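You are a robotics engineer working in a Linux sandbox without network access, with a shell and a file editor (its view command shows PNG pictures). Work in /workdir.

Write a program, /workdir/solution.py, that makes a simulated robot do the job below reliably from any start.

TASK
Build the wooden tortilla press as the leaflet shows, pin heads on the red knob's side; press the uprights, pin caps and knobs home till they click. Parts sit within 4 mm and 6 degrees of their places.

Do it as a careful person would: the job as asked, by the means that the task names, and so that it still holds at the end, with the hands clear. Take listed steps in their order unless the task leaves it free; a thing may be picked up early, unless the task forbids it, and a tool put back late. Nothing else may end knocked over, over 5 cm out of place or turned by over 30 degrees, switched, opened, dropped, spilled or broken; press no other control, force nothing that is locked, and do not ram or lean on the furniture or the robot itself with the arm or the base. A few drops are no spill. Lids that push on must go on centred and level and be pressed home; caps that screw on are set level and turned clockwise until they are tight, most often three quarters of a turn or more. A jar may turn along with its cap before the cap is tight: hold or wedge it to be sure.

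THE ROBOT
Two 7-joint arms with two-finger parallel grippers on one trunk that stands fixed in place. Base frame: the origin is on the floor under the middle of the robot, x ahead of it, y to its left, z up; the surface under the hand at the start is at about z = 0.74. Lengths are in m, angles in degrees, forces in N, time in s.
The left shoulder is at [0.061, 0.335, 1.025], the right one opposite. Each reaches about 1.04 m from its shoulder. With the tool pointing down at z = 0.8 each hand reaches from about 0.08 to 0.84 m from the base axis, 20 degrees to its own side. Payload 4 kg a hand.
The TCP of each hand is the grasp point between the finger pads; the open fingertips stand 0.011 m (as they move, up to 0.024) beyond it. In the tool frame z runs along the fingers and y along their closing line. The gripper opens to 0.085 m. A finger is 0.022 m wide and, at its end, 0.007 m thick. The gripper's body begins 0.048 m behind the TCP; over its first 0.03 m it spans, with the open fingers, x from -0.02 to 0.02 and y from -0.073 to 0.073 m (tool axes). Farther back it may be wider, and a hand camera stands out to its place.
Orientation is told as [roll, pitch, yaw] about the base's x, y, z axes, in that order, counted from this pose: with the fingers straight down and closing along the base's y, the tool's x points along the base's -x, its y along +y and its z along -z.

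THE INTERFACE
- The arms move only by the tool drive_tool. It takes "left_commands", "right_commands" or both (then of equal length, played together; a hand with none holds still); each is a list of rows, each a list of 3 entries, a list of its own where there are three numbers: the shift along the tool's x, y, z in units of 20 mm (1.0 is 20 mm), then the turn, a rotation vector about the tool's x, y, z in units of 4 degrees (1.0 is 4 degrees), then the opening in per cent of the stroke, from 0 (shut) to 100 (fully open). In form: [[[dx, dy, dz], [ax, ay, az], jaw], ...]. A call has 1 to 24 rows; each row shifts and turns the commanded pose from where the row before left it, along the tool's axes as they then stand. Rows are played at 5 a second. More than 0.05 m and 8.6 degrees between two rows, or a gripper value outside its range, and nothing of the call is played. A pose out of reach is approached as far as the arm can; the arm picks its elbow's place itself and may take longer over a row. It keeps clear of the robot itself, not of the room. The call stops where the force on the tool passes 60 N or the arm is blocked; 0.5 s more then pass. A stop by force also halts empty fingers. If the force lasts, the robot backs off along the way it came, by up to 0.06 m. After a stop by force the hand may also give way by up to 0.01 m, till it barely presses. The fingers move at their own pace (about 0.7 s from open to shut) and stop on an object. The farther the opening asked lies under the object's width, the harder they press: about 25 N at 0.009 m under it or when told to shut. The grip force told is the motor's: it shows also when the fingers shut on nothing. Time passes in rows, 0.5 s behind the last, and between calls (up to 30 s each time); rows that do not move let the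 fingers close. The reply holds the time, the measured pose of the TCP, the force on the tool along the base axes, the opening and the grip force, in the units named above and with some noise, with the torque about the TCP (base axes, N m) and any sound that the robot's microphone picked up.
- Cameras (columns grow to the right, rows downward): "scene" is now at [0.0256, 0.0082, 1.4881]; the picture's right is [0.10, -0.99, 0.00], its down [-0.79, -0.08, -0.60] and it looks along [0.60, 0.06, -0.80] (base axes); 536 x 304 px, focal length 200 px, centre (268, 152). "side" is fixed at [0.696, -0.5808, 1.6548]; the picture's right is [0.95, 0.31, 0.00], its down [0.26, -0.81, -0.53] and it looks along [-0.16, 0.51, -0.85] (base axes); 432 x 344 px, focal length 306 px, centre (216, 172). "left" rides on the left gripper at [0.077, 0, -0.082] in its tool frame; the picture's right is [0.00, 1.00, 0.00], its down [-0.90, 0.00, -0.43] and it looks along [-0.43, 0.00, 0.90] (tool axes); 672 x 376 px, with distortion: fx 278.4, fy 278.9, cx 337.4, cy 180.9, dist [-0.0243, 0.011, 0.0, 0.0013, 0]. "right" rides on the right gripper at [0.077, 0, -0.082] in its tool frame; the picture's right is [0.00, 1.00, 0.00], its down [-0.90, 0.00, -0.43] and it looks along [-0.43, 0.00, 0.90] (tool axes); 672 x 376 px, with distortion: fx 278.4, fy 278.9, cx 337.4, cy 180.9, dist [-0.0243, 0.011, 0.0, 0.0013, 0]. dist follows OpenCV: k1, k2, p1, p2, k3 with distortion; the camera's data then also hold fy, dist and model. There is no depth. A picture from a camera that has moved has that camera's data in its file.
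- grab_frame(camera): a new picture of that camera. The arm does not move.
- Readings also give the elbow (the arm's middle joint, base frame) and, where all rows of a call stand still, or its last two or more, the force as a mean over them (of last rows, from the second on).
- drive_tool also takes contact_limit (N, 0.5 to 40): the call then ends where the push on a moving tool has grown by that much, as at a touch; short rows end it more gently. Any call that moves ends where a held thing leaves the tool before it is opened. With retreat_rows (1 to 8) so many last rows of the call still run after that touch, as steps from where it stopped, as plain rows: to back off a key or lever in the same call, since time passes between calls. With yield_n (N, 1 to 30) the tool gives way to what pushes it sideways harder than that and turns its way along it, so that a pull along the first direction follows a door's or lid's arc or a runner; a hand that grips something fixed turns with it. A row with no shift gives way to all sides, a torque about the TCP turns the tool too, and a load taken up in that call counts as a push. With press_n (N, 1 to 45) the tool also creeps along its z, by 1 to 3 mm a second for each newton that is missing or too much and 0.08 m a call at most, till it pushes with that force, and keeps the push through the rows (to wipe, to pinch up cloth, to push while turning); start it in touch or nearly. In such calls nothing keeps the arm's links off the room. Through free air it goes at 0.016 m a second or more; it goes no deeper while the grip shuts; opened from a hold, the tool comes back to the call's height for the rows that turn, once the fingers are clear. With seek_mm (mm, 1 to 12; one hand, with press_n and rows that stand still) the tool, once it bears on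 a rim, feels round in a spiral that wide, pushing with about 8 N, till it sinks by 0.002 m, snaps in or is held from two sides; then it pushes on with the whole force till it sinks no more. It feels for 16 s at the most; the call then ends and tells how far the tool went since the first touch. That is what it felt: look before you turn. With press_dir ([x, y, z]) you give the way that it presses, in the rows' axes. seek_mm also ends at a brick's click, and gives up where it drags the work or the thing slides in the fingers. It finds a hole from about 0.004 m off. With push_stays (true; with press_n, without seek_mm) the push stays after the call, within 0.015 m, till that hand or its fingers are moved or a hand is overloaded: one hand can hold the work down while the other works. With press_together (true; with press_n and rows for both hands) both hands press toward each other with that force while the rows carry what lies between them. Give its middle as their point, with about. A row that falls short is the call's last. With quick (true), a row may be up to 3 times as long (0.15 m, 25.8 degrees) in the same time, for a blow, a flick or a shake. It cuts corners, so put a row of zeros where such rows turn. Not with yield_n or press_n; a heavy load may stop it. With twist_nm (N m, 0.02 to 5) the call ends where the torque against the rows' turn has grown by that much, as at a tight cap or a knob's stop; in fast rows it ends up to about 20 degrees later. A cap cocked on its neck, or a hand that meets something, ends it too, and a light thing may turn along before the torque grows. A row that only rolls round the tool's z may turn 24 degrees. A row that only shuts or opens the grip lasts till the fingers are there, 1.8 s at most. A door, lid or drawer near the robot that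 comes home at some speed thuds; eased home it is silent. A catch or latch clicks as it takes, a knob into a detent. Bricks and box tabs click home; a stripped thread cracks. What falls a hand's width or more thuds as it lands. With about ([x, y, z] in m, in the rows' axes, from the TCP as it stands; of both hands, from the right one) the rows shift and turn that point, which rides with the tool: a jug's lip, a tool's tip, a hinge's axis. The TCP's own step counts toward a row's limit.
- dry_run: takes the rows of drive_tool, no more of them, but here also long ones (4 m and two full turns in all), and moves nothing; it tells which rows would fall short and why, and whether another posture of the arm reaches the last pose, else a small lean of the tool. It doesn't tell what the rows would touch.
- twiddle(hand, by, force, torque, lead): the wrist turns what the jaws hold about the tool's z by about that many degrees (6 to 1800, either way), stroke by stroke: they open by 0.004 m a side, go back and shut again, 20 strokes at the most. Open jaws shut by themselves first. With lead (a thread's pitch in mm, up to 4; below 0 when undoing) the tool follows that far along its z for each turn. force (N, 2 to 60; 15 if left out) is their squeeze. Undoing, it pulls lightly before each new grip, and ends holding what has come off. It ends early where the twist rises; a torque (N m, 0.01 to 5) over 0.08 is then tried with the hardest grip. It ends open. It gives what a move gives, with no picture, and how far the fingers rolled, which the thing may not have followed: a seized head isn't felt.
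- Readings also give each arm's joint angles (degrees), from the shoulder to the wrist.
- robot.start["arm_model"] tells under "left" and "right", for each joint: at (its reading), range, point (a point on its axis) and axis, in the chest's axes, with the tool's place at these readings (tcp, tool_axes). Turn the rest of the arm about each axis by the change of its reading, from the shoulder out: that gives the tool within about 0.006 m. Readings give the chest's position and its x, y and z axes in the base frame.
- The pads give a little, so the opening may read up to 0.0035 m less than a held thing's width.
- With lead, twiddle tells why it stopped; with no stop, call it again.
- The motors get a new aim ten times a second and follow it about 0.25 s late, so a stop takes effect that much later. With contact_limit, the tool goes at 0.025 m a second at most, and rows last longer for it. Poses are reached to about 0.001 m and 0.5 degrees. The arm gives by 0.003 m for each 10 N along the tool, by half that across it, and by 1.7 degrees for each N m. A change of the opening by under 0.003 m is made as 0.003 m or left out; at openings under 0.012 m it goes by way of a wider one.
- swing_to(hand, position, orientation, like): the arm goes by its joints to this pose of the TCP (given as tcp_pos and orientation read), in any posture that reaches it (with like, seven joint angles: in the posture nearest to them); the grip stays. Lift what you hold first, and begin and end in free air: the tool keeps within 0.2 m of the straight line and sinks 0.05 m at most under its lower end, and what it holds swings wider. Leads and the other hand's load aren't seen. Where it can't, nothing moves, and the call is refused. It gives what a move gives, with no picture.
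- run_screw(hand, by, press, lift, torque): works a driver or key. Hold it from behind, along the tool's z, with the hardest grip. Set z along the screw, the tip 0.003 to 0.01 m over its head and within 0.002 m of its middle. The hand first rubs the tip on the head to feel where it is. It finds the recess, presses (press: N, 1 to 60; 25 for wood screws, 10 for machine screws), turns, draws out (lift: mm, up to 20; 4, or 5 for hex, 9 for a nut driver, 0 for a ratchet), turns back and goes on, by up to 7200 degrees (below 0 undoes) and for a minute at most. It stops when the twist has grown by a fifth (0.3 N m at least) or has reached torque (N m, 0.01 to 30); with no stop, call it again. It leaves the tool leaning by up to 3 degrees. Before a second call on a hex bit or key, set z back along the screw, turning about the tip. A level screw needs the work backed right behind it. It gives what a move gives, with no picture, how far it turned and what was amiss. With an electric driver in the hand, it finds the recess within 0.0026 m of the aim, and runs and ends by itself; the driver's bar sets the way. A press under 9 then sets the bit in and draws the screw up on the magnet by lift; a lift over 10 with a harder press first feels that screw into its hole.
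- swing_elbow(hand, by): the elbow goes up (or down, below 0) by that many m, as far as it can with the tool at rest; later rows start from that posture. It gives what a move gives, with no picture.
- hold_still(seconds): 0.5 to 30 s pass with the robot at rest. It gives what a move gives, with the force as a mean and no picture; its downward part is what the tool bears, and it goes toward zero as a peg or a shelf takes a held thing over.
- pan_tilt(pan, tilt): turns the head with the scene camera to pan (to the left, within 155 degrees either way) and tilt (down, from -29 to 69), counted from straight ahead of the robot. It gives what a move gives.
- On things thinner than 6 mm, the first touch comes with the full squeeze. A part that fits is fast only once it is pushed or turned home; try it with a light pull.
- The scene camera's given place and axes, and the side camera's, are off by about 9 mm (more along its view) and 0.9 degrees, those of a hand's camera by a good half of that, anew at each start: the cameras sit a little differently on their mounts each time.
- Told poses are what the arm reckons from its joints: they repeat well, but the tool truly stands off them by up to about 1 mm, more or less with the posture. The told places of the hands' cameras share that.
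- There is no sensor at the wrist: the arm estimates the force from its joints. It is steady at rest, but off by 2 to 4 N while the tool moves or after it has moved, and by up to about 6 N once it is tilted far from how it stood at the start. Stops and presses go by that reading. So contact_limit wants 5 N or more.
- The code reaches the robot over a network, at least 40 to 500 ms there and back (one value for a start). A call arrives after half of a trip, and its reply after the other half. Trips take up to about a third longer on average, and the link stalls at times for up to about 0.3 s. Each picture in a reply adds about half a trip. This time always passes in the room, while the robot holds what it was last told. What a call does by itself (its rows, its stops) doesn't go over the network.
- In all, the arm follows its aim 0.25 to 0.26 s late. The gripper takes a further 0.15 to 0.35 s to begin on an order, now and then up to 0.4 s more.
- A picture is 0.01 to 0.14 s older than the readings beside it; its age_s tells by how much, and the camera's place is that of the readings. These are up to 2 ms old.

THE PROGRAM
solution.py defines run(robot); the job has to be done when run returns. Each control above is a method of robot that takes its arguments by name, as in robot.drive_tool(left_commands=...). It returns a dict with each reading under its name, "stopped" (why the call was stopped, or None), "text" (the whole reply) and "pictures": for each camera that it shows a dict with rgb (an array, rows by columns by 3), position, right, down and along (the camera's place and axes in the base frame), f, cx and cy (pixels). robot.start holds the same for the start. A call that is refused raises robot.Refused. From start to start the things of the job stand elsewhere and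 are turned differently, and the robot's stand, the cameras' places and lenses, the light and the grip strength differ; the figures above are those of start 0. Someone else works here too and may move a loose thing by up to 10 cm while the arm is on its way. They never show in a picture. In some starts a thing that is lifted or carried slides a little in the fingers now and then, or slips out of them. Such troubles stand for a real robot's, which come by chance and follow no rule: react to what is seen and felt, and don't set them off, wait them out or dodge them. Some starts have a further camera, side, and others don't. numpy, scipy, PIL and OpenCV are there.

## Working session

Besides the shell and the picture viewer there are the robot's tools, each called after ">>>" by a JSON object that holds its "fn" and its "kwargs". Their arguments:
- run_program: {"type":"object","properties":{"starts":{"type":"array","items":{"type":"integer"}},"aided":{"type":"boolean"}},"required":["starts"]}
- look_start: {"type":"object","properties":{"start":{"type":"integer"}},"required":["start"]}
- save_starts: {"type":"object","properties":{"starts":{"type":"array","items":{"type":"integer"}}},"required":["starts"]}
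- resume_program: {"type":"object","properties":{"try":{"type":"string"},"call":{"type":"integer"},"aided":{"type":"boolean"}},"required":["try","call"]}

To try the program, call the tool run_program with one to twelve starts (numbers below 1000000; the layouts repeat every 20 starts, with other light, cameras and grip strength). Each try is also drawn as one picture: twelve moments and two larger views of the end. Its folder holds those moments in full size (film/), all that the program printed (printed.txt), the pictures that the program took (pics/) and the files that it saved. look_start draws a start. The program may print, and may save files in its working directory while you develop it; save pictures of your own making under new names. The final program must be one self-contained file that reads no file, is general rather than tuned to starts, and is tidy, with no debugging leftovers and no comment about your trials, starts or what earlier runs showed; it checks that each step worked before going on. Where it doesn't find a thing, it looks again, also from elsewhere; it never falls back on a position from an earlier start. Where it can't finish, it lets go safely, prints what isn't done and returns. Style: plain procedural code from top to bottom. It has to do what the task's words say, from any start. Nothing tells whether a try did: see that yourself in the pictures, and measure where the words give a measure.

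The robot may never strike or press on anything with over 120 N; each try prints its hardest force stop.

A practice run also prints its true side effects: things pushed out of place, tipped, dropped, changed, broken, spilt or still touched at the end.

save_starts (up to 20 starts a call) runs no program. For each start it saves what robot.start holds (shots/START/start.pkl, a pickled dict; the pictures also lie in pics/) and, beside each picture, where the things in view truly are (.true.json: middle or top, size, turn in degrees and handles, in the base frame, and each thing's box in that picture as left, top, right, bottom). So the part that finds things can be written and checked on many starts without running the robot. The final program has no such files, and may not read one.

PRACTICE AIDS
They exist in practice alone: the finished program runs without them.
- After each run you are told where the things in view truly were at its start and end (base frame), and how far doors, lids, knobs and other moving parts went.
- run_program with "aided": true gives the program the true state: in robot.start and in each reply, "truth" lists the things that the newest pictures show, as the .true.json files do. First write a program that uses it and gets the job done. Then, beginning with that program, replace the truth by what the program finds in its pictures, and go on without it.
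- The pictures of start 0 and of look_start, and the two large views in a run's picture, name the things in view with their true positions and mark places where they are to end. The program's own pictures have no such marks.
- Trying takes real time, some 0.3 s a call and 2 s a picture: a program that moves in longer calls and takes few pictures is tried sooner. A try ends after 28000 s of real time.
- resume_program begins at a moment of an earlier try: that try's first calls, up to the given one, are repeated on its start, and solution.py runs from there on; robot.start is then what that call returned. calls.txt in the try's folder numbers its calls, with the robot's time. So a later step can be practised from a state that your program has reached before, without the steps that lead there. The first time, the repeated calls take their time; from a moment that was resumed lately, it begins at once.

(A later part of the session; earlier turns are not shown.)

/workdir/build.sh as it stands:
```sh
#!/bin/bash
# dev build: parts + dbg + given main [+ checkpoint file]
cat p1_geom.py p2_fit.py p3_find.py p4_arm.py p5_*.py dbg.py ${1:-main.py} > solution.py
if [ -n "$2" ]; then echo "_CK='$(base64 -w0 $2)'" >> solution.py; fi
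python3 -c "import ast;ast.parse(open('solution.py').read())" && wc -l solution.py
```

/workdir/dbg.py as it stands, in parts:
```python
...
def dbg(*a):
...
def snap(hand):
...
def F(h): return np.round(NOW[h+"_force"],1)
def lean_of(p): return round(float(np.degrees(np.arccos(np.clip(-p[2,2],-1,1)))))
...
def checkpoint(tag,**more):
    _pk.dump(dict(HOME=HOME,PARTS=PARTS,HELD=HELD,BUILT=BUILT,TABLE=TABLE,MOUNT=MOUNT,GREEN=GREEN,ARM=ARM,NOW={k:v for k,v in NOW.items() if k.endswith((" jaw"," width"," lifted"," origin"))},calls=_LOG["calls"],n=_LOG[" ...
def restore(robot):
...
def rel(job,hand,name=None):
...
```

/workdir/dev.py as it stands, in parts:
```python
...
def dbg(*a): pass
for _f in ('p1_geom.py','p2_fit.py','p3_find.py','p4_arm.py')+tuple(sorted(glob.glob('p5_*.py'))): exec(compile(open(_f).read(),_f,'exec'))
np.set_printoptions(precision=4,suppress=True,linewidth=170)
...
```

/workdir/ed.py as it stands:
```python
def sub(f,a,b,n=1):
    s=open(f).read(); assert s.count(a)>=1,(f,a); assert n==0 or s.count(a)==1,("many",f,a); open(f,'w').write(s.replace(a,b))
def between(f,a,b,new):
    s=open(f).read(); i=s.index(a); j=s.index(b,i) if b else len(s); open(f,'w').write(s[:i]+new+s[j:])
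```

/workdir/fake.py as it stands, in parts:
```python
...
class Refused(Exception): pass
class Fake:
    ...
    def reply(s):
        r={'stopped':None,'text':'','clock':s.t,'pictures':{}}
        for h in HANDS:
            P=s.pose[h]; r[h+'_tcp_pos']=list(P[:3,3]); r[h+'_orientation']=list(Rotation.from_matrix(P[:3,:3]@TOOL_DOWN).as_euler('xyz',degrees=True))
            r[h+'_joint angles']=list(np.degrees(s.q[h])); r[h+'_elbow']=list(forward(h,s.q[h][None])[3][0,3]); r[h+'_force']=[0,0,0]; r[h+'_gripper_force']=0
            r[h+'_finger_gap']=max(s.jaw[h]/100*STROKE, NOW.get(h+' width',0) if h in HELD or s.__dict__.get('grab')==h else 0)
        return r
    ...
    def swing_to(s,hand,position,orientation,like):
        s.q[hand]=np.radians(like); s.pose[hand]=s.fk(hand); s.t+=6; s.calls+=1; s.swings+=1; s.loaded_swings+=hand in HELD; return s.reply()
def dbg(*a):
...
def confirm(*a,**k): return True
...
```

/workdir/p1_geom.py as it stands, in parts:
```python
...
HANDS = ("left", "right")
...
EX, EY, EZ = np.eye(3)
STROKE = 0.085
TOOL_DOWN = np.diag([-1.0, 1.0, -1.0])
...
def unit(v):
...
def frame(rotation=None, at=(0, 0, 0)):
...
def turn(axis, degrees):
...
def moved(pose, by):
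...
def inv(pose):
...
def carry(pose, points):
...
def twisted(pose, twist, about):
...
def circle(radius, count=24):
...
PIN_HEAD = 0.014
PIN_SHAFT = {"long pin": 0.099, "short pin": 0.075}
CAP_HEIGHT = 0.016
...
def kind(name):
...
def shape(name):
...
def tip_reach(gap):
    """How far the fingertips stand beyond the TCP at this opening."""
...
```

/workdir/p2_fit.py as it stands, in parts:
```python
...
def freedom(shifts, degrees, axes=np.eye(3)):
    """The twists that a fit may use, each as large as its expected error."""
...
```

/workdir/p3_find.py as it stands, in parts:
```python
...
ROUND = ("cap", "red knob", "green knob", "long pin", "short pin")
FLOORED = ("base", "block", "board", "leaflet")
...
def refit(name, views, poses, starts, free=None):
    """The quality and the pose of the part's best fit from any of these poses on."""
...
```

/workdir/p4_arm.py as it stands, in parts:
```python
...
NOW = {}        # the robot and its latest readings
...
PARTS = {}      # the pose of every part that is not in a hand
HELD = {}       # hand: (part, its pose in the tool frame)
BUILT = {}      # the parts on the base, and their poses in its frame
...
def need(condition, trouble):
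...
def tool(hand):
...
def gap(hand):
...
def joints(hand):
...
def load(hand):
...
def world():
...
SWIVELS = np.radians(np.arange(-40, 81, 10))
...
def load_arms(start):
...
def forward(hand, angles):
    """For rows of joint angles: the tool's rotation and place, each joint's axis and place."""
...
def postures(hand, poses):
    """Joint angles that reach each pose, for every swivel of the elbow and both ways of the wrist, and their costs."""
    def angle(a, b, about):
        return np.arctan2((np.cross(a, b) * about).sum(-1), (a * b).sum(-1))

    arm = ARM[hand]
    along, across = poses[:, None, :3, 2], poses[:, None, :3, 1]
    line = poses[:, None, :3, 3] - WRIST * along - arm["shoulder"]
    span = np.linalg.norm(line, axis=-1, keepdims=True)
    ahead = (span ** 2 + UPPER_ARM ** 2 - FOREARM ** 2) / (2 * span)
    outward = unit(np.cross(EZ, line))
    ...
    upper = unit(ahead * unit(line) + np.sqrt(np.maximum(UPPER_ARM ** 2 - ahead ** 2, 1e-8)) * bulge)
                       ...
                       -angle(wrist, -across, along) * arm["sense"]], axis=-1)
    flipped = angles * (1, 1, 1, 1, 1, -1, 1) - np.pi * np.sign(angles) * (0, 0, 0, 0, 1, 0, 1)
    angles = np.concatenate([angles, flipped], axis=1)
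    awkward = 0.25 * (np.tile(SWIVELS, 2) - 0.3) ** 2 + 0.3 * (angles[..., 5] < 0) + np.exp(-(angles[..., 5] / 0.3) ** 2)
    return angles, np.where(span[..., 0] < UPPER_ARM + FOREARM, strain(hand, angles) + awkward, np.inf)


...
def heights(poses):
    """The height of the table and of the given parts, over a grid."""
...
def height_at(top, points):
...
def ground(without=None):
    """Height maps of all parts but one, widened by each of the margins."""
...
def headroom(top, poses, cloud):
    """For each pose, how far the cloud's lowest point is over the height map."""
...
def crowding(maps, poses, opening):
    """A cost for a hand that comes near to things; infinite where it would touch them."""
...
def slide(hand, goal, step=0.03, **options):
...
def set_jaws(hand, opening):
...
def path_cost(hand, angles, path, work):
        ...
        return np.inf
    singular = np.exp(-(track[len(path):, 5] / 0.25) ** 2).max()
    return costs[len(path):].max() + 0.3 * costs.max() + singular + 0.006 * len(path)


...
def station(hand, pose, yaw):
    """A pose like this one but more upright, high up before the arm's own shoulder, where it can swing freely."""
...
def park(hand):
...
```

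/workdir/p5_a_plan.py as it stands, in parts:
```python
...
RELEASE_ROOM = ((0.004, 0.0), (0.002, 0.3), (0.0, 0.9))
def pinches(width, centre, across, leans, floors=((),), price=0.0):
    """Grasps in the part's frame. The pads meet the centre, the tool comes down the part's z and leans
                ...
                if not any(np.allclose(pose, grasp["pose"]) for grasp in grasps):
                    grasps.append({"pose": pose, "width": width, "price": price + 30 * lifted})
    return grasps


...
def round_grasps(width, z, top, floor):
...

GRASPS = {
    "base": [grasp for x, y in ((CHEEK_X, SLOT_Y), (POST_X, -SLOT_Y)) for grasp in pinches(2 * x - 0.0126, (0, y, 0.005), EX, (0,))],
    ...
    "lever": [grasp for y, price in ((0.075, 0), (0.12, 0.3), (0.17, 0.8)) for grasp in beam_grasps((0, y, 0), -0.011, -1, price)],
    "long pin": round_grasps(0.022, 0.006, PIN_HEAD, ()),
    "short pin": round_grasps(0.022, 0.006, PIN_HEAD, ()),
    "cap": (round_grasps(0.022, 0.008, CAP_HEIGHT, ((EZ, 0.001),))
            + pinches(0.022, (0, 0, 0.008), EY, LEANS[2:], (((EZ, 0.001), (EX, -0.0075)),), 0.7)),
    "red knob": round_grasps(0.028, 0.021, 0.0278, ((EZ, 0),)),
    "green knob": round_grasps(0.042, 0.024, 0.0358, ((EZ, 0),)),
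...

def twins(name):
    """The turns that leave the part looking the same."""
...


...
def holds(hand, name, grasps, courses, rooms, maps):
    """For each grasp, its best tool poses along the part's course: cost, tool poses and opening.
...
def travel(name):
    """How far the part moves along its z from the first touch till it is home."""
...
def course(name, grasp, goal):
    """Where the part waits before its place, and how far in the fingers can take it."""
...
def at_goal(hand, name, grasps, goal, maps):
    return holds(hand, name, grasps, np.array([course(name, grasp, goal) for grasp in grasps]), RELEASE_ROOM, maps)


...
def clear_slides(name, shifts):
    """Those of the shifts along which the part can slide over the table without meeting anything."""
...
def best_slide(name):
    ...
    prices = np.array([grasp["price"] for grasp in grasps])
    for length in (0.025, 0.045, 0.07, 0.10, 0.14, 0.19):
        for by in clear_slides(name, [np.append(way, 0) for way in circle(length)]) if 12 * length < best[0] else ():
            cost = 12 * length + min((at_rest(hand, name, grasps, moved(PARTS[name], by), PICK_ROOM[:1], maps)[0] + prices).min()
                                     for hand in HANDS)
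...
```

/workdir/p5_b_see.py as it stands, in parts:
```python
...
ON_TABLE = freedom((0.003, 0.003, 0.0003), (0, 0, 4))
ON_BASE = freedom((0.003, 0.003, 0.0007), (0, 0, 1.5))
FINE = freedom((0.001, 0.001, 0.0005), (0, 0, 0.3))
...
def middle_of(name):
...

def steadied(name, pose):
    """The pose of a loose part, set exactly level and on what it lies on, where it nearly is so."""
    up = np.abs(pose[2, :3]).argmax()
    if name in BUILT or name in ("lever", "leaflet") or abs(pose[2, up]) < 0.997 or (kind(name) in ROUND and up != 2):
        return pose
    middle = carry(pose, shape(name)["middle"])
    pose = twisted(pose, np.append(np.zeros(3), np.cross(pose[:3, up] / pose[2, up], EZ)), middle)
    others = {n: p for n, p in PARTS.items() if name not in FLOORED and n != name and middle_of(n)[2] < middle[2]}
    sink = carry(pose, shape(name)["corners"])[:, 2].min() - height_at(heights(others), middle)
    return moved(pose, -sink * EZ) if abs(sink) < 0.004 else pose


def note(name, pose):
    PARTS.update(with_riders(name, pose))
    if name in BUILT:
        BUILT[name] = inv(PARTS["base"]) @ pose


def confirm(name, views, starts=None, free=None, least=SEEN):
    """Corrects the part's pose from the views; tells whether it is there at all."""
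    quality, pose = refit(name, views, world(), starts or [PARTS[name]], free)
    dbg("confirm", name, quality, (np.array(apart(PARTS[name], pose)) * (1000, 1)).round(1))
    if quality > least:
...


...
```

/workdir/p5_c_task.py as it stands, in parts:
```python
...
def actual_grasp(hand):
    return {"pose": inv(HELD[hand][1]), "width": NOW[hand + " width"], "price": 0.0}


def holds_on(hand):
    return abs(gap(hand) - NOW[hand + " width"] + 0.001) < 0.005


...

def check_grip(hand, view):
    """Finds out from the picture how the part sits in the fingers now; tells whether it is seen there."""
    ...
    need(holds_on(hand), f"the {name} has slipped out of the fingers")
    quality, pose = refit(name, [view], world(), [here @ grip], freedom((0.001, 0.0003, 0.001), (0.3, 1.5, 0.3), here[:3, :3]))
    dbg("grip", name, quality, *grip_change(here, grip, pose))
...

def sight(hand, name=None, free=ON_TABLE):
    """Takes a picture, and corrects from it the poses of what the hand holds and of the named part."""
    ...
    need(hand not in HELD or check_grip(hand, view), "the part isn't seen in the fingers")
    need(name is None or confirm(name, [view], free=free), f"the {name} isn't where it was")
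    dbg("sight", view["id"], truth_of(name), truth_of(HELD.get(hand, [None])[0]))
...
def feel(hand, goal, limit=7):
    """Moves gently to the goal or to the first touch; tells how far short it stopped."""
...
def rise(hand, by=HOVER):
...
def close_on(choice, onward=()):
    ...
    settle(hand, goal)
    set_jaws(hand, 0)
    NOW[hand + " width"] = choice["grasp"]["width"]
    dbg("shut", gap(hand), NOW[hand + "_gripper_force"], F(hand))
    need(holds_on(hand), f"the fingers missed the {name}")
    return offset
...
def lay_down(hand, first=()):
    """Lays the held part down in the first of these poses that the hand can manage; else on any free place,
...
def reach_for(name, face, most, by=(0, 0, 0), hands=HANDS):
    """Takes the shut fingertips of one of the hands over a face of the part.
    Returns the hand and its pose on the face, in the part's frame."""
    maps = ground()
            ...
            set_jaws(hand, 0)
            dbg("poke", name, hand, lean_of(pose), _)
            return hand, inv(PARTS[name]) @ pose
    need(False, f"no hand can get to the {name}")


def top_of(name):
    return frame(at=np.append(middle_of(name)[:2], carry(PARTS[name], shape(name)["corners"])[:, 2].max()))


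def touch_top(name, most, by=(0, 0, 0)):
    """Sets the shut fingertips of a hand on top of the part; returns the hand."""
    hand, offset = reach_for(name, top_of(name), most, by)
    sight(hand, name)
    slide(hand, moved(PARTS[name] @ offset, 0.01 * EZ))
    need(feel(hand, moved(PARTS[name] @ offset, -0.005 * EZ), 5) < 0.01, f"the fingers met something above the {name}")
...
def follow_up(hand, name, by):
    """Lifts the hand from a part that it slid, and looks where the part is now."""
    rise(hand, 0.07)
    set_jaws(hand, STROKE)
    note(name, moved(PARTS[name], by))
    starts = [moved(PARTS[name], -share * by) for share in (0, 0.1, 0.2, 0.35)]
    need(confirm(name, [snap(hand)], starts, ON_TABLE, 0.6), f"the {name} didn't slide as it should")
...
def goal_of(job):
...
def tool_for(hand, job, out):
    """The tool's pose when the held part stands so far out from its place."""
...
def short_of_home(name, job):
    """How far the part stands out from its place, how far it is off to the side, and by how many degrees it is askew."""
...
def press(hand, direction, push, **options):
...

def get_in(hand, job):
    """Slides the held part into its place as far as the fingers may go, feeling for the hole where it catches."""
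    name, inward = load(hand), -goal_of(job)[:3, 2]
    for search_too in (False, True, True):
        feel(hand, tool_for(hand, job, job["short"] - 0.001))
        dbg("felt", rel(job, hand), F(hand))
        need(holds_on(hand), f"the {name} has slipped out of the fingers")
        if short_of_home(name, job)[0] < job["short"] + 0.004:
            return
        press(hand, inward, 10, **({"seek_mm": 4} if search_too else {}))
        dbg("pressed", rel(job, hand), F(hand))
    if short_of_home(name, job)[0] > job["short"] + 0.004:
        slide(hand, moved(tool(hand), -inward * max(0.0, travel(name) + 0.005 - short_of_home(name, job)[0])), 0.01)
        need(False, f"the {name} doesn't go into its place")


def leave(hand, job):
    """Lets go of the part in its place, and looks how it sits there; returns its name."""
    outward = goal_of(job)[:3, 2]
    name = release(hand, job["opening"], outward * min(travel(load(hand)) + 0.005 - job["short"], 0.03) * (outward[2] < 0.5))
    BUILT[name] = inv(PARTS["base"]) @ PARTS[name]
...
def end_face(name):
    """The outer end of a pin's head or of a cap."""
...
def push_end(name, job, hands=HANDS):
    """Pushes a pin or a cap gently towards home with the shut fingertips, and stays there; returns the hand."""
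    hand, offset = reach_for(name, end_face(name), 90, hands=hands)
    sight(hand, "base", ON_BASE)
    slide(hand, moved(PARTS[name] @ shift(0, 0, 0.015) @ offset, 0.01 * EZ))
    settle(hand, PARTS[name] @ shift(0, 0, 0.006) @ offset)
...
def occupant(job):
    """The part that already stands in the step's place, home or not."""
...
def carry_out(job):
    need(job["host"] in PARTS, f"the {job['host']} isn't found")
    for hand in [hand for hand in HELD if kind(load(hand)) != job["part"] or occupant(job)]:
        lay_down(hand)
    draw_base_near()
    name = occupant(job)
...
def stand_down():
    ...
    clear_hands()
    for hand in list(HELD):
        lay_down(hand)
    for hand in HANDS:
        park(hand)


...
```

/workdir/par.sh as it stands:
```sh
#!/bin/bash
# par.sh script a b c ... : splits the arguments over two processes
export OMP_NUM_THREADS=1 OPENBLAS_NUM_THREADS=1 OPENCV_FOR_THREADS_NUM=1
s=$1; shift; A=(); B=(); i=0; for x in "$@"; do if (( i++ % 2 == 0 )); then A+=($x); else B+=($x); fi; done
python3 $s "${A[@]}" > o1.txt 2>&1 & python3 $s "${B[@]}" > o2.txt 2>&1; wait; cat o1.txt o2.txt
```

```bash
cd /workdir && cp p4_arm.py bak_p4.py && cat > e.py <<'EOF'
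from ed import *
f='p4_arm.py'
sub(f,'''for every swivel of the elbow and both ways of the wrist, and their costs''','''for every swivel of the elbow, and their costs''')
between(f,'''    flipped = angles * (1''','''    return angles, np.where(span''','''    awkward = 0.25 * (SWIVELS - 0.3) ** 2 + np.exp(-(angles[..., 5] / 0.3) ** 2)
''')
sub(f,'''    singular = np.exp(-(track[len(path):, 5] / 0.25) ** 2).max()
''','''    singular = np.exp(-(track[len(path):, 5] / 0.25) ** 2).max() + 3 * (track[-1, 5] < 0)
''')
f='p5_a_plan.py'
sub(f,'''grasps.append({"pose": pose, "width": width, "price": price + 30 * lifted})''','''grasps.append({"pose": pose, "width": width, "price": price + 30 * lifted, "final": True})''')
sub(f,'''GRASPS = {''','''def carrying(grasps, about):
    """Grasps that serve only to lay the part down elsewhere, given in a frame that is turned within the part's."""
    return [{**grasp, "pose": about @ grasp["pose"], "final": False} for grasp in grasps]


def pin_grasps(shaft):
    by_shaft = [grasp for z in (0.025, 0.55 * shaft, shaft - 0.014)
                for grasp in pinches(0.010, (0, z, 0.001), EX, (0, 25, -25), (((EZ, -0.004),),), 0.5)]
    return round_grasps(0.022, 0.006, PIN_HEAD, ()) + carrying(by_shaft, turn(EX, -90))


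GRASPS = {''')
sub(f,'''    "long pin": round_grasps(0.022, 0.006, PIN_HEAD, ()),
    "short pin": round_grasps(0.022, 0.006, PIN_HEAD, ()),
''','''    "long pin": pin_grasps(PIN_SHAFT["long pin"]),
    "short pin": pin_grasps(PIN_SHAFT["short pin"]),
''')
sub(f,'''(((EZ, 0.001), (EX, -0.0075)),), 0.7)),''','''(((EZ, 0.001), (EX, -0.0075)),), 0.7)
            + carrying(pinches(CAP_HEIGHT, (0, -CAP_HEIGHT / 2, 0.002), EY, (0,), price=0.5), turn(EX, -90))),''')
sub(f,'''    return holds(hand, name, grasps, np.array([course(name, grasp, goal) for grasp in grasps]), RELEASE_ROOM, maps)
''','''    costs, stops, openings = holds(hand, name, grasps, np.array([course(name, grasp, goal) for grasp in grasps]), RELEASE_ROOM, maps)
    return np.where([grasp["final"] for grasp in grasps], costs, np.inf), stops, openings
''')
sub(f,'''    for length in (0.025, 0.045, 0.07, 0.10, 0.14, 0.19):
        for by in clear_slides(name, [np.append(way, 0) for way in circle(length)]) if 12 * length < best[0] else ():
''','''    ways = np.column_stack([circle(1), np.zeros(24)])
    if lies_round(name, PARTS[name]):     # it would roll, except along its axis
        ways = ways[np.abs(ways @ unit(PARTS[name][:3, 2] * (1, 1, 0))) > 0.93]
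    for length in (0.025, 0.045, 0.07, 0.10, 0.14, 0.19):
        for by in clear_slides(name, length * ways) if 12 * length < best[0] else ():
''')
sub(f,'''def twins(name):''','''def lies_round(name, pose):
    return kind(name) in ROUND and abs(pose[2, 2]) < 0.7


def twins(name):''')
f='p5_b_see.py'
between(f,'''def steadied(''','''def note(''','''def steadied(name, pose):
    """The pose of a loose part, let down on what it lies on, where it nearly is so: exactly level, or for a round
    part on its side, tipped till it lies lowest."""
    up, middle = np.abs(pose[2, :3]).argmax(), carry(pose, shape(name)["middle"])
    if name in BUILT or name in ("lever", "leaflet") or not (abs(pose[2, up]) > 0.997 or lies_round(name, pose)):
        return pose
    top = heights({n: p for n, p in PARTS.items() if name not in FLOORED and n != name and middle_of(n)[2] < middle[2]})
    if lies_round(name, pose):
        tips = np.radians(np.arange(-6, 6.1, 0.25))[:, None] * unit(np.cross(EZ, pose[:3, 2]))
        tries = np.array([twisted(pose, np.append(np.zeros(3), tip), middle) for tip in tips])
        sinks = headroom(cv2.erode(top, np.ones((5, 5))), tries, shape(name)["corners"])
        pose, sink = tries[sinks.argmax()], sinks.max()
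    else:
        pose = twisted(pose, np.append(np.zeros(3), np.cross(pose[:3, up] / pose[2, up], EZ)), middle)
        sink = carry(pose, shape(name)["corners"])[:, 2].min() - height_at(top, middle)
    return moved(pose, -sink * EZ) if abs(sink) < 0.004 else pose


''')
sub(f,'''    dbg("confirm", name, quality,''','''    least *= 0.75 if name in PIN_SHAFT else 1   # steel shows its edges faintly
    dbg("confirm", name, quality,''')
f='p5_c_task.py'
sub(f,'''    return {"pose": inv(HELD[hand][1]), "width": NOW[hand + " width"], "price": 0.0}
''','''    return {**NOW[hand + " grasp"], "pose": inv(HELD[hand][1])}
''')
sub(f,'''NOW[hand + " width"] + 0.001''','''NOW[hand + " grasp"]["width"] + 0.001''')
sub(f,'''    NOW[hand + " width"] = choice["grasp"]["width"]
''','''    NOW[hand + " grasp"] = choice["grasp"]
''')
sub(f,'''freedom((0.001, 0.0003, 0.001), (0.3, 1.5, 0.3), here[:3, :3])''','''freedom((0.001, 0.0006, 0.001), (0.6, 1.5, 0.6), here[:3, :3])''')
sub(f,'''def sight(hand, name=None, free=ON_TABLE):''','''def open_up(hand):
    """Opens the empty fingers as far as there is room, out of the camera's way."""
    maps = ground()
    set_jaws(hand, next((wide for wide in (STROKE, 0.06, 0.04) if np.isfinite(crowding(maps, tool(hand)[None], wide)[0])), gap(hand)))


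def sight(hand, name=None, free=ON_TABLE):''')
sub(f,'''confirm(name, [view], free=free), f"the {name} isn't where it was")''','''confirm(name, [view], free=free, least=0.38), f"the {name} isn't where it was")''')
sub(f,'''    """Takes the shut fingertips of one of the hands over a face of the part.
    Returns the hand and its pose on the face, in the part's frame."""''','''    """Takes the fingertips of one of the hands over a face of the part, looks at it once more and shuts them.
    Returns the hand and its pose on the face, in the part's frame."""''')
sub(f,'''            set_jaws(hand, 0)
            dbg("poke", name, hand, lean_of(pose), _)
            return hand, inv(PARTS[name]) @ pose
''','''            dbg("poke", name, hand, lean_of(pose), _)
            offset = inv(PARTS[name]) @ pose
            open_up(hand)
            sight(hand, *(("base", ON_BASE) if name in BUILT else (name,)))
            set_jaws(hand, 0)
            return hand, offset
''')
between(f,'''def top_of(''','''def touch_top(''','''def top_of(name):
    spot = carry(PARTS[name], EZ * PIN_HEAD / 2) if name in PIN_SHAFT else middle_of(name)
    return frame(at=np.append(spot[:2], height_at(heights({name: PARTS[name]}), spot)))


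''')
sub(f,'''    hand, offset = reach_for(name, top_of(name), most, by)
    sight(hand, name)
''','''    hand, offset = reach_for(name, top_of(name), most, by)
''')
sub(f,'''    hand, offset = reach_for(name, end_face(name), 90, hands=hands)
    sight(hand, "base", ON_BASE)
''','''    hand, offset = reach_for(name, end_face(name), 90, hands=hands)
''')
sub(f,'''    rise(hand, 0.07)
    set_jaws(hand, STROKE)
    note(name, moved(PARTS[name], by))
''','''    rise(hand, 0.07)
    note(name, moved(PARTS[name], by))
    open_up(hand)
''')
sub(f,'''    set_jaws(hand, STROKE)
    left_at = PARTS[name]
''','''    open_up(hand)
    left_at = PARTS[name]
''')
between(f,'''def get_in(''','''def leave(''','''def get_in(hand, job):
    """Slides the held part into its place as far as the fingers may go, feeling for the hole where it catches.
    It is drawn out again unless it went in, with the base still in its place."""
    name, inward = load(hand), -goal_of(job)[:3, 2]
    for search_too in (False, True, True):
        feel(hand, tool_for(hand, job, job["short"] - 0.001))
        dbg("felt", rel(job, hand), F(hand))
        need(holds_on(hand), f"the {name} has slipped out of the fingers")
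        if short_of_home(name, job)[0] < job["short"] + 0.004:
            break
        press(hand, inward, 10, **({"seek_mm": 4} if search_too else {}))
        dbg("pressed", rel(job, hand), F(hand))
    out = short_of_home(name, job)[0]
    dbg("base check", name, refit("base", [snap(hand)], world(), [PARTS["base"]], FINE)[0])
    if out > job["short"] + 0.004 or refit("base", [snap(hand)], world(), [PARTS["base"]], FINE)[0] < 0.25:
        slide(hand, moved(tool(hand), -inward * max(0.0, travel(name) + 0.005 - out)), 0.01)
        need(False, f"the {name} doesn't go into its place")


''')
sub(f,'''    dbg("base check", name, refit("base", [snap(hand)], world(), [PARTS["base"]], FINE)[0])
    if out > job["short"] + 0.004 or refit("base", [snap(hand)], world(), [PARTS["base"]], FINE)[0] < 0.25:
''','''    quality = refit("base", [snap(hand)], world(), [PARTS["base"]], FINE)[0]
    dbg("base check", name, quality)
    if out > job["short"] + 0.004 or quality < 0.25:
''')
sub(f,'''    for hand in [hand for hand in HELD if kind(load(hand)) != job["part"] or occupant(job)]:
        lay_down(hand)
''','''    for hand in list(HELD):
        if (kind(load(hand)) != job["part"] or occupant(job)
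                or np.isinf(at_goal(hand, load(hand), [actual_grasp(hand)], goal_of(job), ground(load(hand)))[0][0])):
            lay_down(hand)
''')
sub('dbg.py','" width"','" grasp"')
sub('fake.py',"NOW.get(h+' width',0)","NOW.get(h+' grasp',{'width':0})['width']")
sub('fake.py',"def check_grip","def refit(*a,**k): return 1,None\ndef check_grip")
sub('fake.py',"""        s.q[hand]=np.radians(like); s.pose""","""        q=np.linspace(s.q[hand],np.radians(like),20); p=forward(hand,q)[1]; d=unit(p[-1]-p[0]); t=np.clip((p-p[0])@d,0,np.linalg.norm(p[-1]-p[0]))
        dev=np.linalg.norm(p-p[0]-t[:,None]*d,axis=1).max(); sink=min(p[0,2],p[-1,2])-p[:,2].min()
        if dev>0.19 or sink>0.045: s.notes.append('swing refused %.2f %.2f'%(dev,sink)); raise Refused('no way')
        s.q[hand]=np.radians(like); s.pose""")
EOF
python3 e.py && python3 - <<'EOF'
exec(open('dev.py').read())
for n in ('long pin','cap'):
    for g in GRASPS[n]:
        if not g['final']: P=g['pose']; print(n,g['width'],round(g['price'],2),'tip',(P[:3,3]+P[:3,2]*tip_reach(g['width'])).round(4),'z',P[:3,2].round(2),'y',P[:3,1].round(2))
EOF
```

```text
long pin 0.01 0.67 tip [ 0.     -0.0022 -0.025 ] z [ 0. -1. -0.] y [1. 0. 0.]
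long pin 0.01 0.67 tip [ 0.     -0.0022 -0.025 ] z [ 0. -1. -0.] y [-1.  0.  0.]
long pin 0.01 0.79 tip [ 0.      0.0024 -0.0288] z [ 0.   -0.91 -0.42] y [1. 0. 0.]
long pin 0.01 0.79 tip [ 0.      0.0024 -0.0288] z [ 0.   -0.91 -0.42] y [-1.  0.  0.]
long pin 0.01 0.79 tip [ 0.      0.0024 -0.0212] z [ 0.   -0.91  0.42] y [1. 0. 0.]
long pin 0.01 0.79 tip [ 0.      0.0024 -0.0212] z [ 0.   -0.91  0.42] y [-1.  0.  0.]
long pin 0.01 0.67 tip [ 0.     -0.0022 -0.0544] z [ 0. -1. -0.] y [1. 0. 0.]
long pin 0.01 0.67 tip [ 0.     -0.0022 -0.0544] z [ 0. -1. -0.] y [-1.  0.  0.]
long pin 0.01 0.79 tip [ 0.      0.0024 -0.0583] z [ 0.   -0.91 -0.42] y [1. 0. 0.]
long pin 0.01 0.79 tip [ 0.      0.0024 -0.0583] z [ 0.   -0.91 -0.42] y [-1.  0.  0.]
long pin 0.01 0.79 tip [ 0.      0.0024 -0.0506] z [ 0.   -0.91  0.42] y [1. 0. 0.]
long pin 0.01 0.79 tip [ 0.      0.0024 -0.0506] z [ 0.   -0.91  0.42] y [-1.  0.  0.]
long pin 0.01 0.67 tip [ 0.     -0.0022 -0.085 ] z [ 0. -1. -0.] y [1. 0. 0.]
long pin 0.01 0.67 tip [ 0.     -0.0022 -0.085 ] z [ 0. -1. -0.] y [-1.  0.  0.]
long pin 0.01 0.79 tip [ 0.      0.0024 -0.0888] z [ 0.   -0.91 -0.42] y [1. 0. 0.]
long pin 0.01 0.79 tip [ 0.      0.0024 -0.0888] z [ 0.   -0.91 -0.42] y [-1.  0.  0.]
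long pin 0.01 0.79 tip [ 0.      0.0024 -0.0812] z [ 0.   -0.91  0.42] y [1. 0. 0.]
long pin 0.01 0.79 tip [ 0.      0.0024 -0.0812] z [ 0.   -0.91  0.42] y [-1.  0.  0.]
cap 0.016 0.5 tip [ 0.    -0.007  0.008] z [ 0. -1. -0.] y [ 0.  0. -1.]
cap 0.016 0.5 tip [ 0.    -0.007  0.008] z [ 0. -1. -0.] y [ 0. -0.  1.]
```

```bash
cd /workdir && cat > e.py <<'EOF'
from ed import *
sub('p5_a_plan.py','''    by_shaft = [grasp for z in (0.025, 0.55 * shaft, shaft - 0.014)
                for grasp in pinches(0.010, (0, z, 0.001), EX, (0, 25, -25), (((EZ, -0.004),),), 0.5)]
''','''    by_shaft = [grasp for z in (0.025, 0.55 * shaft, shaft - 0.016) for grasp in pinches(0.010, (0, z, 0.0058), EX, (0,), price=0.7)]
''')
EOF
python3 e.py; time ./par.sh fake.py $(seq 0 19) | cut -c1-420
```

```text
START 0     drag post 2 [0.022 0.012 0.   ]
Trouble: the right arm can't get to the place of the post 2
    TROUBLE the right arm can't get to the place of the post 2
Trouble: the right arm can't get to the place of the post 2
    TROUBLE the right arm can't get to the place of the post 2
Trouble: the right arm can't get to the place of the post 2
    TROUBLE the right arm can't get to the place of the post 2
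Not done: post, lever, short pin, cap, green knob
  t=483 cpu=25 calls=271 swings=2/0 | lba:0.1 lch:0.7 lch:1.1 lpl:0.3 rlo:1.6 lca:3.0 rre:0.3 rpo:0.3 DRAG rpo:1.8L rpo:0.6 | swing refused 0.12 0.12
START 2     drag cheek 2 [0.039 0.022 0.   ]
    drag cheek 1 [0.024 0.006 0.   ]
    drag post 2 [0.022 0.012 0.   ]
The press is built.
  t=683 cpu=38 calls=396 swings=0/0 | lba:0.1 DRAG rch:2.1L rch:0.6 DRAG rch:2.5L rch:0.6 lpl:0.5 rlo:1.8 lca:3.5 rre:0.2 rpo:2.5L rpo:0.6 DRAG rpo:2.5L rpo:0.8 rle:0.7 rsh:1.2 lca:2.7 rgr:0.2 | swing refused 0.07 0.07 | swing refused 0.14 0.14
START 4 Trouble: the left arm can't get to the place of the short pin
    TROUBLE the left arm can't get to the place of the short pin
Trouble: the left arm can't get to the place of the short pin
    TROUBLE the left arm can't get to the place of the short pin
Trouble: the right arm can't get to the short pin
    TROUBLE the right arm can't get to the short pin
Not done: short pin, cap, green knob
  t=600 cpu=69 calls=329 swings=7/1 | lba:0.2 lch:0.5 rch:2.9L rch:0.8 lpl:0.5 rlo:1.6 lca:4.1 rre:0.3 rpo:0.3 rpo:3.0L lpo:0.9 lle:0.8 lsh:1.3 lsh:1.2 rsh:1.4 | elbow | swing refused 0.06 0.06
START 6 The press is built.
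  t=648 cpu=32 calls=370 swings=0/0 | lba:0.1 rch:3.0 rch:3.1L rch:0.8 lpl:0.5 llo:2.7L llo:1.3 rca:3.3 lre:0.1 rpo:0.6 rpo:5.7L rpo:2.1 lle:0.9 lsh:2.6L lsh:1.2 lca:3.0 lgr:0.3 | swing refused 0.13 0.11
START 8     drag cheek 2 [0.032 0.032 0.   ]
Trouble: the right arm can't get to the place of the cap 2
    TROUBLE the right arm can't get to the place of the cap 2
The press is built.
  t=715 cpu=53 calls=401 swings=0/0 | rch:2.3L lch:0.9 DRAG rch:2.4L lch:1.2 lpl:0.4 rlo:1.6 rca:3.8 rca:3.7 lre:0.2 rpo:0.4 rpo:2.3L lpo:0.9 lle:0.5 lsh:1.1 rca:2.7 lgr:0.2 | swing refused 0.06 0.06 | swing refused 0.08 0.08 | swing refused 0.09 0.09
START 10 Trouble: the right arm can't get to the place of the cheek 1
    TROUBLE the right arm can't get to the place of the cheek 1
Trouble: the right arm can't get to the place of the cheek 1
    TROUBLE the right arm can't get to the place of the cheek 1
Trouble: the right arm can't get to the place of the cheek 1
    TROUBLE the right arm can't get to the place of the cheek 1
Not done: cheek, cheek, plate, long pin, cap, red knob, post, post, lever, short pin, cap, green knob
  t=177 cpu=18 calls=97 swings=1/0 | rch:2.4L rch:0.8 | swing refused 0.08 0.07 | swing refused 0.17 0.11
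START 12 Trouble: the right arm can't get to the cheek 2
    TROUBLE the right arm can't get to the cheek 2
The press is built.
  t=630 cpu=33 calls=359 swings=2/1 | lba:0.1 lch:0.2 rch:3.4L rch:1.5 rch:0.9 lpl:0.3 rlo:1.5 lca:3.1 rre:0.2 rpo:0.2 rpo:3.8L rpo:0.9 rle:0.7 rsh:1.3 lca:2.7 lgr:0.3 | swing refused 0.09 0.05
START 14     drag cheek 1 [ 0.018 -0.018  0.   ]
    drag cheek 2 [ 0.022 -0.013  0.   ]
Trouble: the left arm can't get to the place of the post 2
    TROUBLE the left arm can't get to the place of the post 2
Trouble: the left arm can't get to the place of the post 2
    TROUBLE the left arm can't get to the place of the post 2
Trouble: the left arm can't get to the place of the post 2
    TROUBLE the left arm can't get to the place of the post 2
Not done: post, lever, short pin, cap, green knob
  t=515 cpu=35 calls=279 swings=2/1 | DRAG rch:1.1 DRAG rch:2.4L rch:0.7 lpl:0.5 rlo:1.5 lca:3.0 rre:0.2 rpo:0.3 rpo:2.9L lpo:1.3 | swing refused 0.09 0.09 | swing refused 0.15 0.15 | swing refused 0.16 0.15
START 16     drag cheek 2 [-0.    -0.045  0.   ]
The press is built.
  t=679 cpu=32 calls=377 swings=5/1 | lba:0.1 rch:2.9L rch:0.9 DRAG rch:2.1L rch:0.7 lpl:0.4 rlo:1.6 lca:3.2 rre:0.2 rpo:0.3 rpo:2.7L lpo:0.9 rle:0.7 rsh:1.3 lca:2.9 rgr:0.3 | swing refused 0.12 0.12
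START 18     drag cheek 1 [0.    0.025 0.   ]
    drag cheek 2 [ 0.039 -0.023  0.   ]
    drag post 2 [ 0.032 -0.032  0.   ]
The press is built.
  t=647 cpu=31 calls=372 swings=2/0 | DRAG lch:1.9L lch:0.6 DRAG rch:2.4L rch:1.0 lpl:0.7 rlo:1.7 lca:2.9 rre:0.2 rpo:0.2 DRAG rpo:1.9L rpo:0.7 rle:0.4 rsh:1.2 lca:2.9 rgr:0.2
START 1     drag cheek 2 [-0.013 -0.022  0.   ]
Trouble: the right arm can't get to the long pin
    TROUBLE the right arm can't get to the long pin
Trouble: the right arm can't get to the long pin
    TROUBLE the right arm can't get to the long pin
Trouble: the right arm can't get to the cap 1
    TROUBLE the right arm can't get to the cap 1
Trouble: the right arm can't get to the cap 1
    TROUBLE the right arm can't get to the cap 1
Trouble: the right arm can't get to the cap 2
    TROUBLE the right arm can't get to the cap 2
Not done: cap, red knob, post, post, lever, short pin, cap, green knob
  t=520 cpu=31 calls=290 swings=2/1 | lba:0.1 lch:3.7L lch:0.8 DRAG rch:3.8L lch:1.0 lpl:0.6 rlo:1.7 rlo:1.8 llo:2.0 rca:3.2 rca:3.2 rca:3.9 | swing refused 0.10 0.09 | swing refused 0.10 0.10 | swing refused 0.12 0.09 | swing refused 0.13 0.10 | swing refused 0.16 0.11 | swing refused 0.18 0.16 | swing refused 0.19 0.12
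START 3     drag cheek 1 [ 0.022 -0.013  0.   ]
    drag post 2 [0.025 0.    0.   ]
The press is built.
  t=618 cpu=42 calls=352 swings=1/0 | lch:0.5 DRAG lch:2.6L lch:0.9 lpl:0.6 rlo:1.7 rca:5.5L rca:3.7 lre:0.2 rpo:0.3 DRAG rpo:1.2 lle:0.5 lsh:1.2 rca:2.7 rgr:0.3
START 5 Trouble: the right arm can't get to the cheek 2
    TROUBLE the right arm can't get to the cheek 2
The press is built.
  t=620 cpu=42 calls=356 swings=2/0 | rch:1.9L rch:0.5 lch:0.7 rch:3.0L rch:0.8 lpl:0.4 rlo:1.6 lca:3.3 lre:0.2 lpo:0.5 rpo:2.8 lle:0.7 lsh:1.3 lca:2.7 lgr:0.2 | swing refused 0.05 0.05 | swing refused 0.13 0.11 | swing refused 0.21 0.16
START 7     drag post 2 [0.032 0.032 0.   ]
The press is built.
  t=618 cpu=38 calls=354 swings=0/0 | rch:2.2L rch:0.7 rch:2.7L rch:0.7 lpl:0.5 rlo:1.5 lca:2.9 rre:0.2 rpo:0.2 DRAG rpo:2.5L rpo:1.1 rle:0.8 rsh:1.3 lca:2.7 lgr:0.2
START 9     drag cheek 1 [0.024 0.006 0.   ]
    drag cheek 2 [ 0.039 -0.023  0.   ]
The press is built.
  t=627 cpu=47 calls=356 swings=2/1 | DRAG lch:2.0 DRAG rch:2.3L rch:1.0 lpl:0.7 rlo:1.5 lca:2.8 rre:0.2 rpo:0.2 rpo:2.6L rpo:0.7 rle:0.6 rsh:1.2 lca:2.9 rgr:0.3
START 11     drag cheek 2 [-0.022  0.012  0.   ]
The press is built.
  t=615 cpu=43 calls=349 swings=2/1 | lch:0.2 DRAG rch:1.9 lpl:0.5 rlo:1.6 lca:2.9 lre:0.2 rpo:2.5L rpo:0.9 rpo:3.4L lpo:0.9 rle:0.5 rsh:1.3 lca:2.7 rgr:0.2
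START 13 The press is built.
  t=593 cpu=40 calls=343 swings=0/0 | rch:1.3 rch:4.7L rch:1.0 lpl:0.5 rlo:1.6 lca:3.0 rre:0.3 rpo:2.2L rpo:0.9 rpo:3.8L rpo:0.6 rle:0.9 rsh:1.2 lca:2.7 rgr:0.2
START 15 Trouble: the left arm can't get to the place of the post 2
    TROUBLE the left arm can't get to the place of the post 2
Trouble: the left arm can't get to the place of the post 2
    TROUBLE the left arm can't get to the place of the post 2
Trouble: the left arm can't get to the place of the post 2
    TROUBLE the left arm can't get to the place of the post 2
Not done: post, lever, short pin, cap, green knob
  t=523 cpu=47 calls=289 swings=2/0 | lch:0.4 rch:2.6L rch:0.8 lpl:0.5 rlo:1.6 lca:3.0 lre:0.3 rpo:3.2L lpo:0.8 rpo:4.0L lpo:1.1 | swing refused 0.12 0.12 | swing refused 0.13 0.13
START 17     drag post 2 [0.   0.07 0.  ]
The press is built.
  t=611 cpu=24 calls=344 swings=0/0 | lba:0.1 lch:2.7L lch:0.8 lch:1.2 lpl:0.5 llo:1.4 rca:3.1 lre:0.3 lpo:0.6 DRAG rpo:2.7 lle:0.8 lsh:1.2 rca:2.7 lgr:0.2
START 19     drag cheek 1 [-0.012  0.043  0.   ]
The press is built.
  t=643 cpu=31 calls=362 swings=2/0 | lba:0.1 rch:3.1L rch:0.8 DRAG rch:0.7 lpl:0.7 rlo:1.5 rca:3.4 lre:0.2 rpo:1.8 rpo:3.0L lpo:1.2 lle:0.4 lsh:1.2 rca:2.7 rgr:0.2 | swing refused 0.11 0.11
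real	6m38.523s
user	12m45.348s
sys	0m3.629s
```

```bash
cd /workdir && cat > main_sw.py <<'EOF'
def run(robot):
    NOW.update(robot.start, robot=robot); load_arms(robot.start)
    rng=np.random.default_rng(1)
    for hand in HANDS: park(hand)
    for hand in HANDS:
        for k in range(22):
            P=turn(EZ,rng.uniform(0,360))@turn(EX,rng.uniform(0,25))@turn(EZ,rng.uniform(0,360))@frame(TOOL_DOWN)
            there=station(hand,P,0); a,c=postures(hand,there[None]); a=a[0][np.isfinite(c[0])]
            if not len(a): continue
            a=a[rng.integers(len(a))]
            if k%6==5: a=a*(1,1,1,1,1,-1,1)-np.pi*np.sign(a)*np.array((0,0,0,0,1,0,1))
            q0=joints(hand); q=np.linspace(q0,a,20); p=forward(hand,q)[1]; d=unit(p[-1]-p[0]); t=np.clip((p-p[0])@d,0,np.linalg.norm(p[-1]-p[0]))
            dev=np.linalg.norm(p-p[0]-t[:,None]*d,axis=1).max(); sink=min(p[0,2],p[-1,2])-p[:,2].min(); t0=NOW['clock']
            try:
                NOW.update(robot.swing_to(hand=hand,position=list(there[:3,3]),like=list(np.degrees(a)),orientation=list(Rotation.from_matrix(there[:3,:3]@TOOL_DOWN).as_euler("xyz",degrees=True))))
                res='ok %.0fs off %s %s'%(NOW['clock']-t0,np.degrees(joints(hand)-a).round(0).astype(int),NOW['stopped'])
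            except robot.Refused as e: res='REFUSED '+str(e)[:30]
            dbg(hand,'dev %.2f sink %.2f'%(dev,sink),np.degrees(a-q0).round(0).astype(int),res)
        park(hand)
EOF
./build.sh main_sw.py
```

```text
2162 solution.py
```

>>> {"fn": "run_program", "kwargs": {"starts": [0], "aided": true}}

```text
start 0: the program ran to its end; ended at 407 s after 52 calls; force stops 0; side effects: none; picture: runs/019_start0/film.png
truly, at the start (base frame, m): tortilla press base middle [0.629, -0.008, 0.756], turned -83.0 degrees; long pin middle [0.556, -0.373, 0.802], turned -78.0 degrees; short pin middle [0.568, -0.429, 0.79], turned -78.0 degrees; press plate middle [0.537, 0.31, 0.769], turned -119.0 degrees; press lever middle [0.529, 0.141, 0.765], turned -92.0 degrees; hinge cheek middle [0.722, -0.244, 0.749], turned -75.0 degrees; hinge cheek middle [0.674, -0.152, 0.749], turned 28.0 degrees; lever post middle [0.701, -0.397, 0.749], turned 95.0 degrees; lever post middle [0.641, -0.413, 0.798], turned -78.0 degrees; pin cap middle [0.544, -0.318, 0.776], turned -78.0 degrees; pin cap middle [0.532, -0.263, 0.776], turned -78.0 degrees; small red knob middle [0.475, -0.306, 0.782], turned -78.0 degrees; large green knob middle [0.497, -0.408, 0.786], turned -78.0 degrees; socket block middle [0.555, -0.345, 0.754], turned -78.0 degrees; parts board middle [0.582, 0.278, 0.743], turned -87.0 degrees
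truly, at the end (base frame, m): tortilla press base middle [0.629, -0.008, 0.756], turned -83.0 degrees; long pin middle [0.556, -0.373, 0.802], turned -78.0 degrees; short pin middle [0.568, -0.429, 0.79], turned -78.0 degrees; press plate middle [0.537, 0.31, 0.769], turned -119.0 degrees; press lever middle [0.529, 0.141, 0.765], turned -92.0 degrees; hinge cheek middle [0.722, -0.244, 0.749], turned -75.0 degrees; hinge cheek middle [0.674, -0.152, 0.749], turned 28.0 degrees; lever post middle [0.701, -0.397, 0.749], turned 95.0 degrees; lever post middle [0.641, -0.413, 0.798], turned -78.0 degrees; pin cap middle [0.544, -0.318, 0.776], turned -78.0 degrees; pin cap middle [0.532, -0.263, 0.776], turned -78.0 degrees; small red knob middle [0.475, -0.306, 0.782], turned -78.0 degrees; large green knob middle [0.497, -0.408, 0.786], turned -78.0 degrees
```

```bash
cd /workdir && grep "dev " runs/019_start0/log.txt | cut -d' ' -f3- | sed 's/  */ /g' | sort -k5 -n | cut -c1-130
```

```text
left dev 0.00 sink 0.00 [ -7 -12 4 4 -3 -10 48] ok 4s off [ 3 0 5 -2 0 -1 2] None
left dev 0.00 sink 0.00 [ -8 -5 2 3 -8 -11 -101] ok 6s off [ 2 -1 5 -1 -1 -2 4] None
left dev 0.01 sink 0.00 [ 0 -5 11 3 -21 -4 -67] ok 4s off [ 4 1 5 -1 0 0 1] None
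left dev 0.32 sink 0.00 [-39 1 -46 12 192 136 140] ok 14s off [ 5 2 4 -2 3 1 -1] None
left dev 0.34 sink 0.00 [ -37 6 -39 -9 -191 -140 117] ok 11s off [ 2 1 2 -1 0 0 0] None
left dev 0.38 sink 0.00 [-60 9 -75 3 184 164 -21] ok 12s off [ 4 0 6 -2 -1 -1 2] None
left dev 0.42 sink 0.00 [ 3 -1 1 1 -175 -175 -9] ok 12s off [-15 1 -19 0 4 0 -4] None
left dev 0.43 sink 0.00 [-37 23 -69 -1 201 184 38] ok 14s off [ 2 1 2 -1 1 0 0] None
right dev 0.00 sink 0.00 [ -4 2 -6 -1 -6 3 157] ok 9s off [ 3 1 3 -1 1 -1 1] None
right dev 0.00 sink 0.00 [ 0 -12 20 -2 -18 -1 244] ok 13s off [ 2 1 2 -2 1 0 0] None
right dev 0.00 sink 0.00 [-18 2 -27 -5 13 8 -49] ok 4s off [ 2 -1 3 1 0 0 1] None
right dev 0.01 sink 0.00 [ -3 17 -29 3 12 8 -100] ok 6s off [ 1 -3 7 -2 -1 -4 5] None
right dev 0.33 sink 0.00 [ -3 -11 15 -3 -213 -137 162] ok 12s off [ 3 4 0 -1 5 -1 -4] None
right dev 0.33 sink 0.00 [ 84 -12 116 -5 147 154 -192] ok 11s off [-2 -1 -3 1 1 0 -1] None
right dev 0.41 sink 0.00 [ 2 11 8 -4 -177 173 -182] ok 13s off [ 2 -2 0 2 2 0 -1] None
left dev 0.01 sink 0.01 [ -5 14 -31 12 30 -1 72] ok 5s off [ 2 0 4 -1 1 -3 2] None
left dev 0.02 sink 0.01 [ 15 -24 47 5 -28 -23 -48] ok 4s off [-1 1 -1 -1 1 0 0] None
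left dev 0.41 sink 0.01 [ 55 -32 102 0 -211 -185 52] ok 15s off [-2 0 -3 0 1 0 -1] None
right dev 0.01 sink 0.01 [ 1 -4 4 3 -21 -9 52] ok 3s off [-1 -5 -5 2 6 -1 -5] None
right dev 0.01 sink 0.01 [ 7 -15 20 7 -7 -21 84] ok 5s off [ 0 1 -1 -1 1 0 0] None
left dev 0.02 sink 0.02 [-45 -7 -63 6 29 -15 29] ok 4s off [1 0 2 0 0 0 0] None
left dev 0.03 sink 0.02 [ 24 1 42 12 -41 -23 184] ok 10s off [ 3 -6 -1 2 6 -4 -4] None
right dev 0.02 sink 0.02 [ 38 11 43 2 14 -9 185] ok 10s off [ 0 -5 -4 2 5 0 -5] None
right dev 0.04 sink 0.02 [ -4 25 -41 -9 35 40 -88] ok 5s off [ 3 -1 6 -2 -1 -2 3] None
right dev 0.38 sink 0.02 [ 90 -7 122 4 155 -171 167] ok 14s off [ 0 -2 -2 1 2 0 -2] None
left dev 0.06 sink 0.03 [ -3 28 -54 6 64 25 -33] ok 4s off [ 1 -2 6 -1 -1 -5 3] None
right dev 0.40 sink 0.03 [ -98 9 -151 0 -133 186 -143] ok 16s off [ 4 -2 7 -1 -1 -3 3] None
left dev 0.04 sink 0.04 [ 55 -21 90 -3 -33 6 -4] ok 5s off [-1 0 -1 0 0 0 0] None
right dev 0.04 sink 0.04 [ 83 10 111 -2 -23 10 -183] ok 10s off [ 2 -2 1 1 2 0 -1] None
left dev 0.07 sink 0.05 [ -9 53 -125 -18 40 35 -70] ok 7s off [ 2 0 4 -1 1 -2 2] None
right dev 0.06 sink 0.05 [ -96 -13 -117 8 3 -27 212] ok 12s off [ 3 1 3 -1 1 0 0] None
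right dev 0.06 sink 0.06 [-101 3 -141 -2 28 2 1] ok 7s off [ 5 0 7 -1 -1 0 3] None
right dev 0.07 sink 0.06 [ 87 -13 136 3 -49 -12 -72] ok 7s off [-1 -3 -3 1 3 -1 -2] None
right dev 0.41 sink 0.06 [ 95 -15 152 4 141 -194 -91] ok 12s off [ 1 -3 -1 2 3 0 -2] None
left dev 0.09 sink 0.07 [ -24 42 -115 -10 24 1 -236] REFUSED it found no way there; nothing
left dev 0.09 sink 0.08 [ 119 -2 153 0 -55 10 -168] ok 10s off [ 2 -5 -2 2 6 -2 -4] None
right dev 0.09 sink 0.08 [ -90 18 -134 13 47 -20 39] ok 7s off [ 3 -1 6 -2 -1 -2 3] None
right dev 0.09 sink 0.08 [-100 4 -153 -14 58 18 -186] ok 10s off [ 3 0 4 -1 0 -1 2] None
left dev 0.12 sink 0.09 [-107 26 -162 -14 61 39 137] ok 9s off [ 2 1 3 -1 1 -1 1] None
right dev 0.10 sink 0.10 [180 5 186 -6 -72 7 6] ok 9s off [ 4 -6 -1 2 5 -4 -3] None
left dev 0.11 sink 0.11 [ 87 -29 159 -10 -59 2 -175] ok 10s off [-2 -2 -3 1 2 0 -2] None
right dev 0.15 sink 0.11 [-104 42 -181 -9 62 50 -313] ok 16s off [ 1 -3 8 -1 -1 -5 5] None
left dev 0.13 sink 0.12 [103 -28 170 -4 -73 -17 -32] ok 9s off [ 0 -3 -2 1 3 0 -2] None
left dev 0.17 sink 0.13 [-113 31 -191 -10 80 31 -157] ok 9s off [ 1 -2 6 -1 -1 -3 3] None
```

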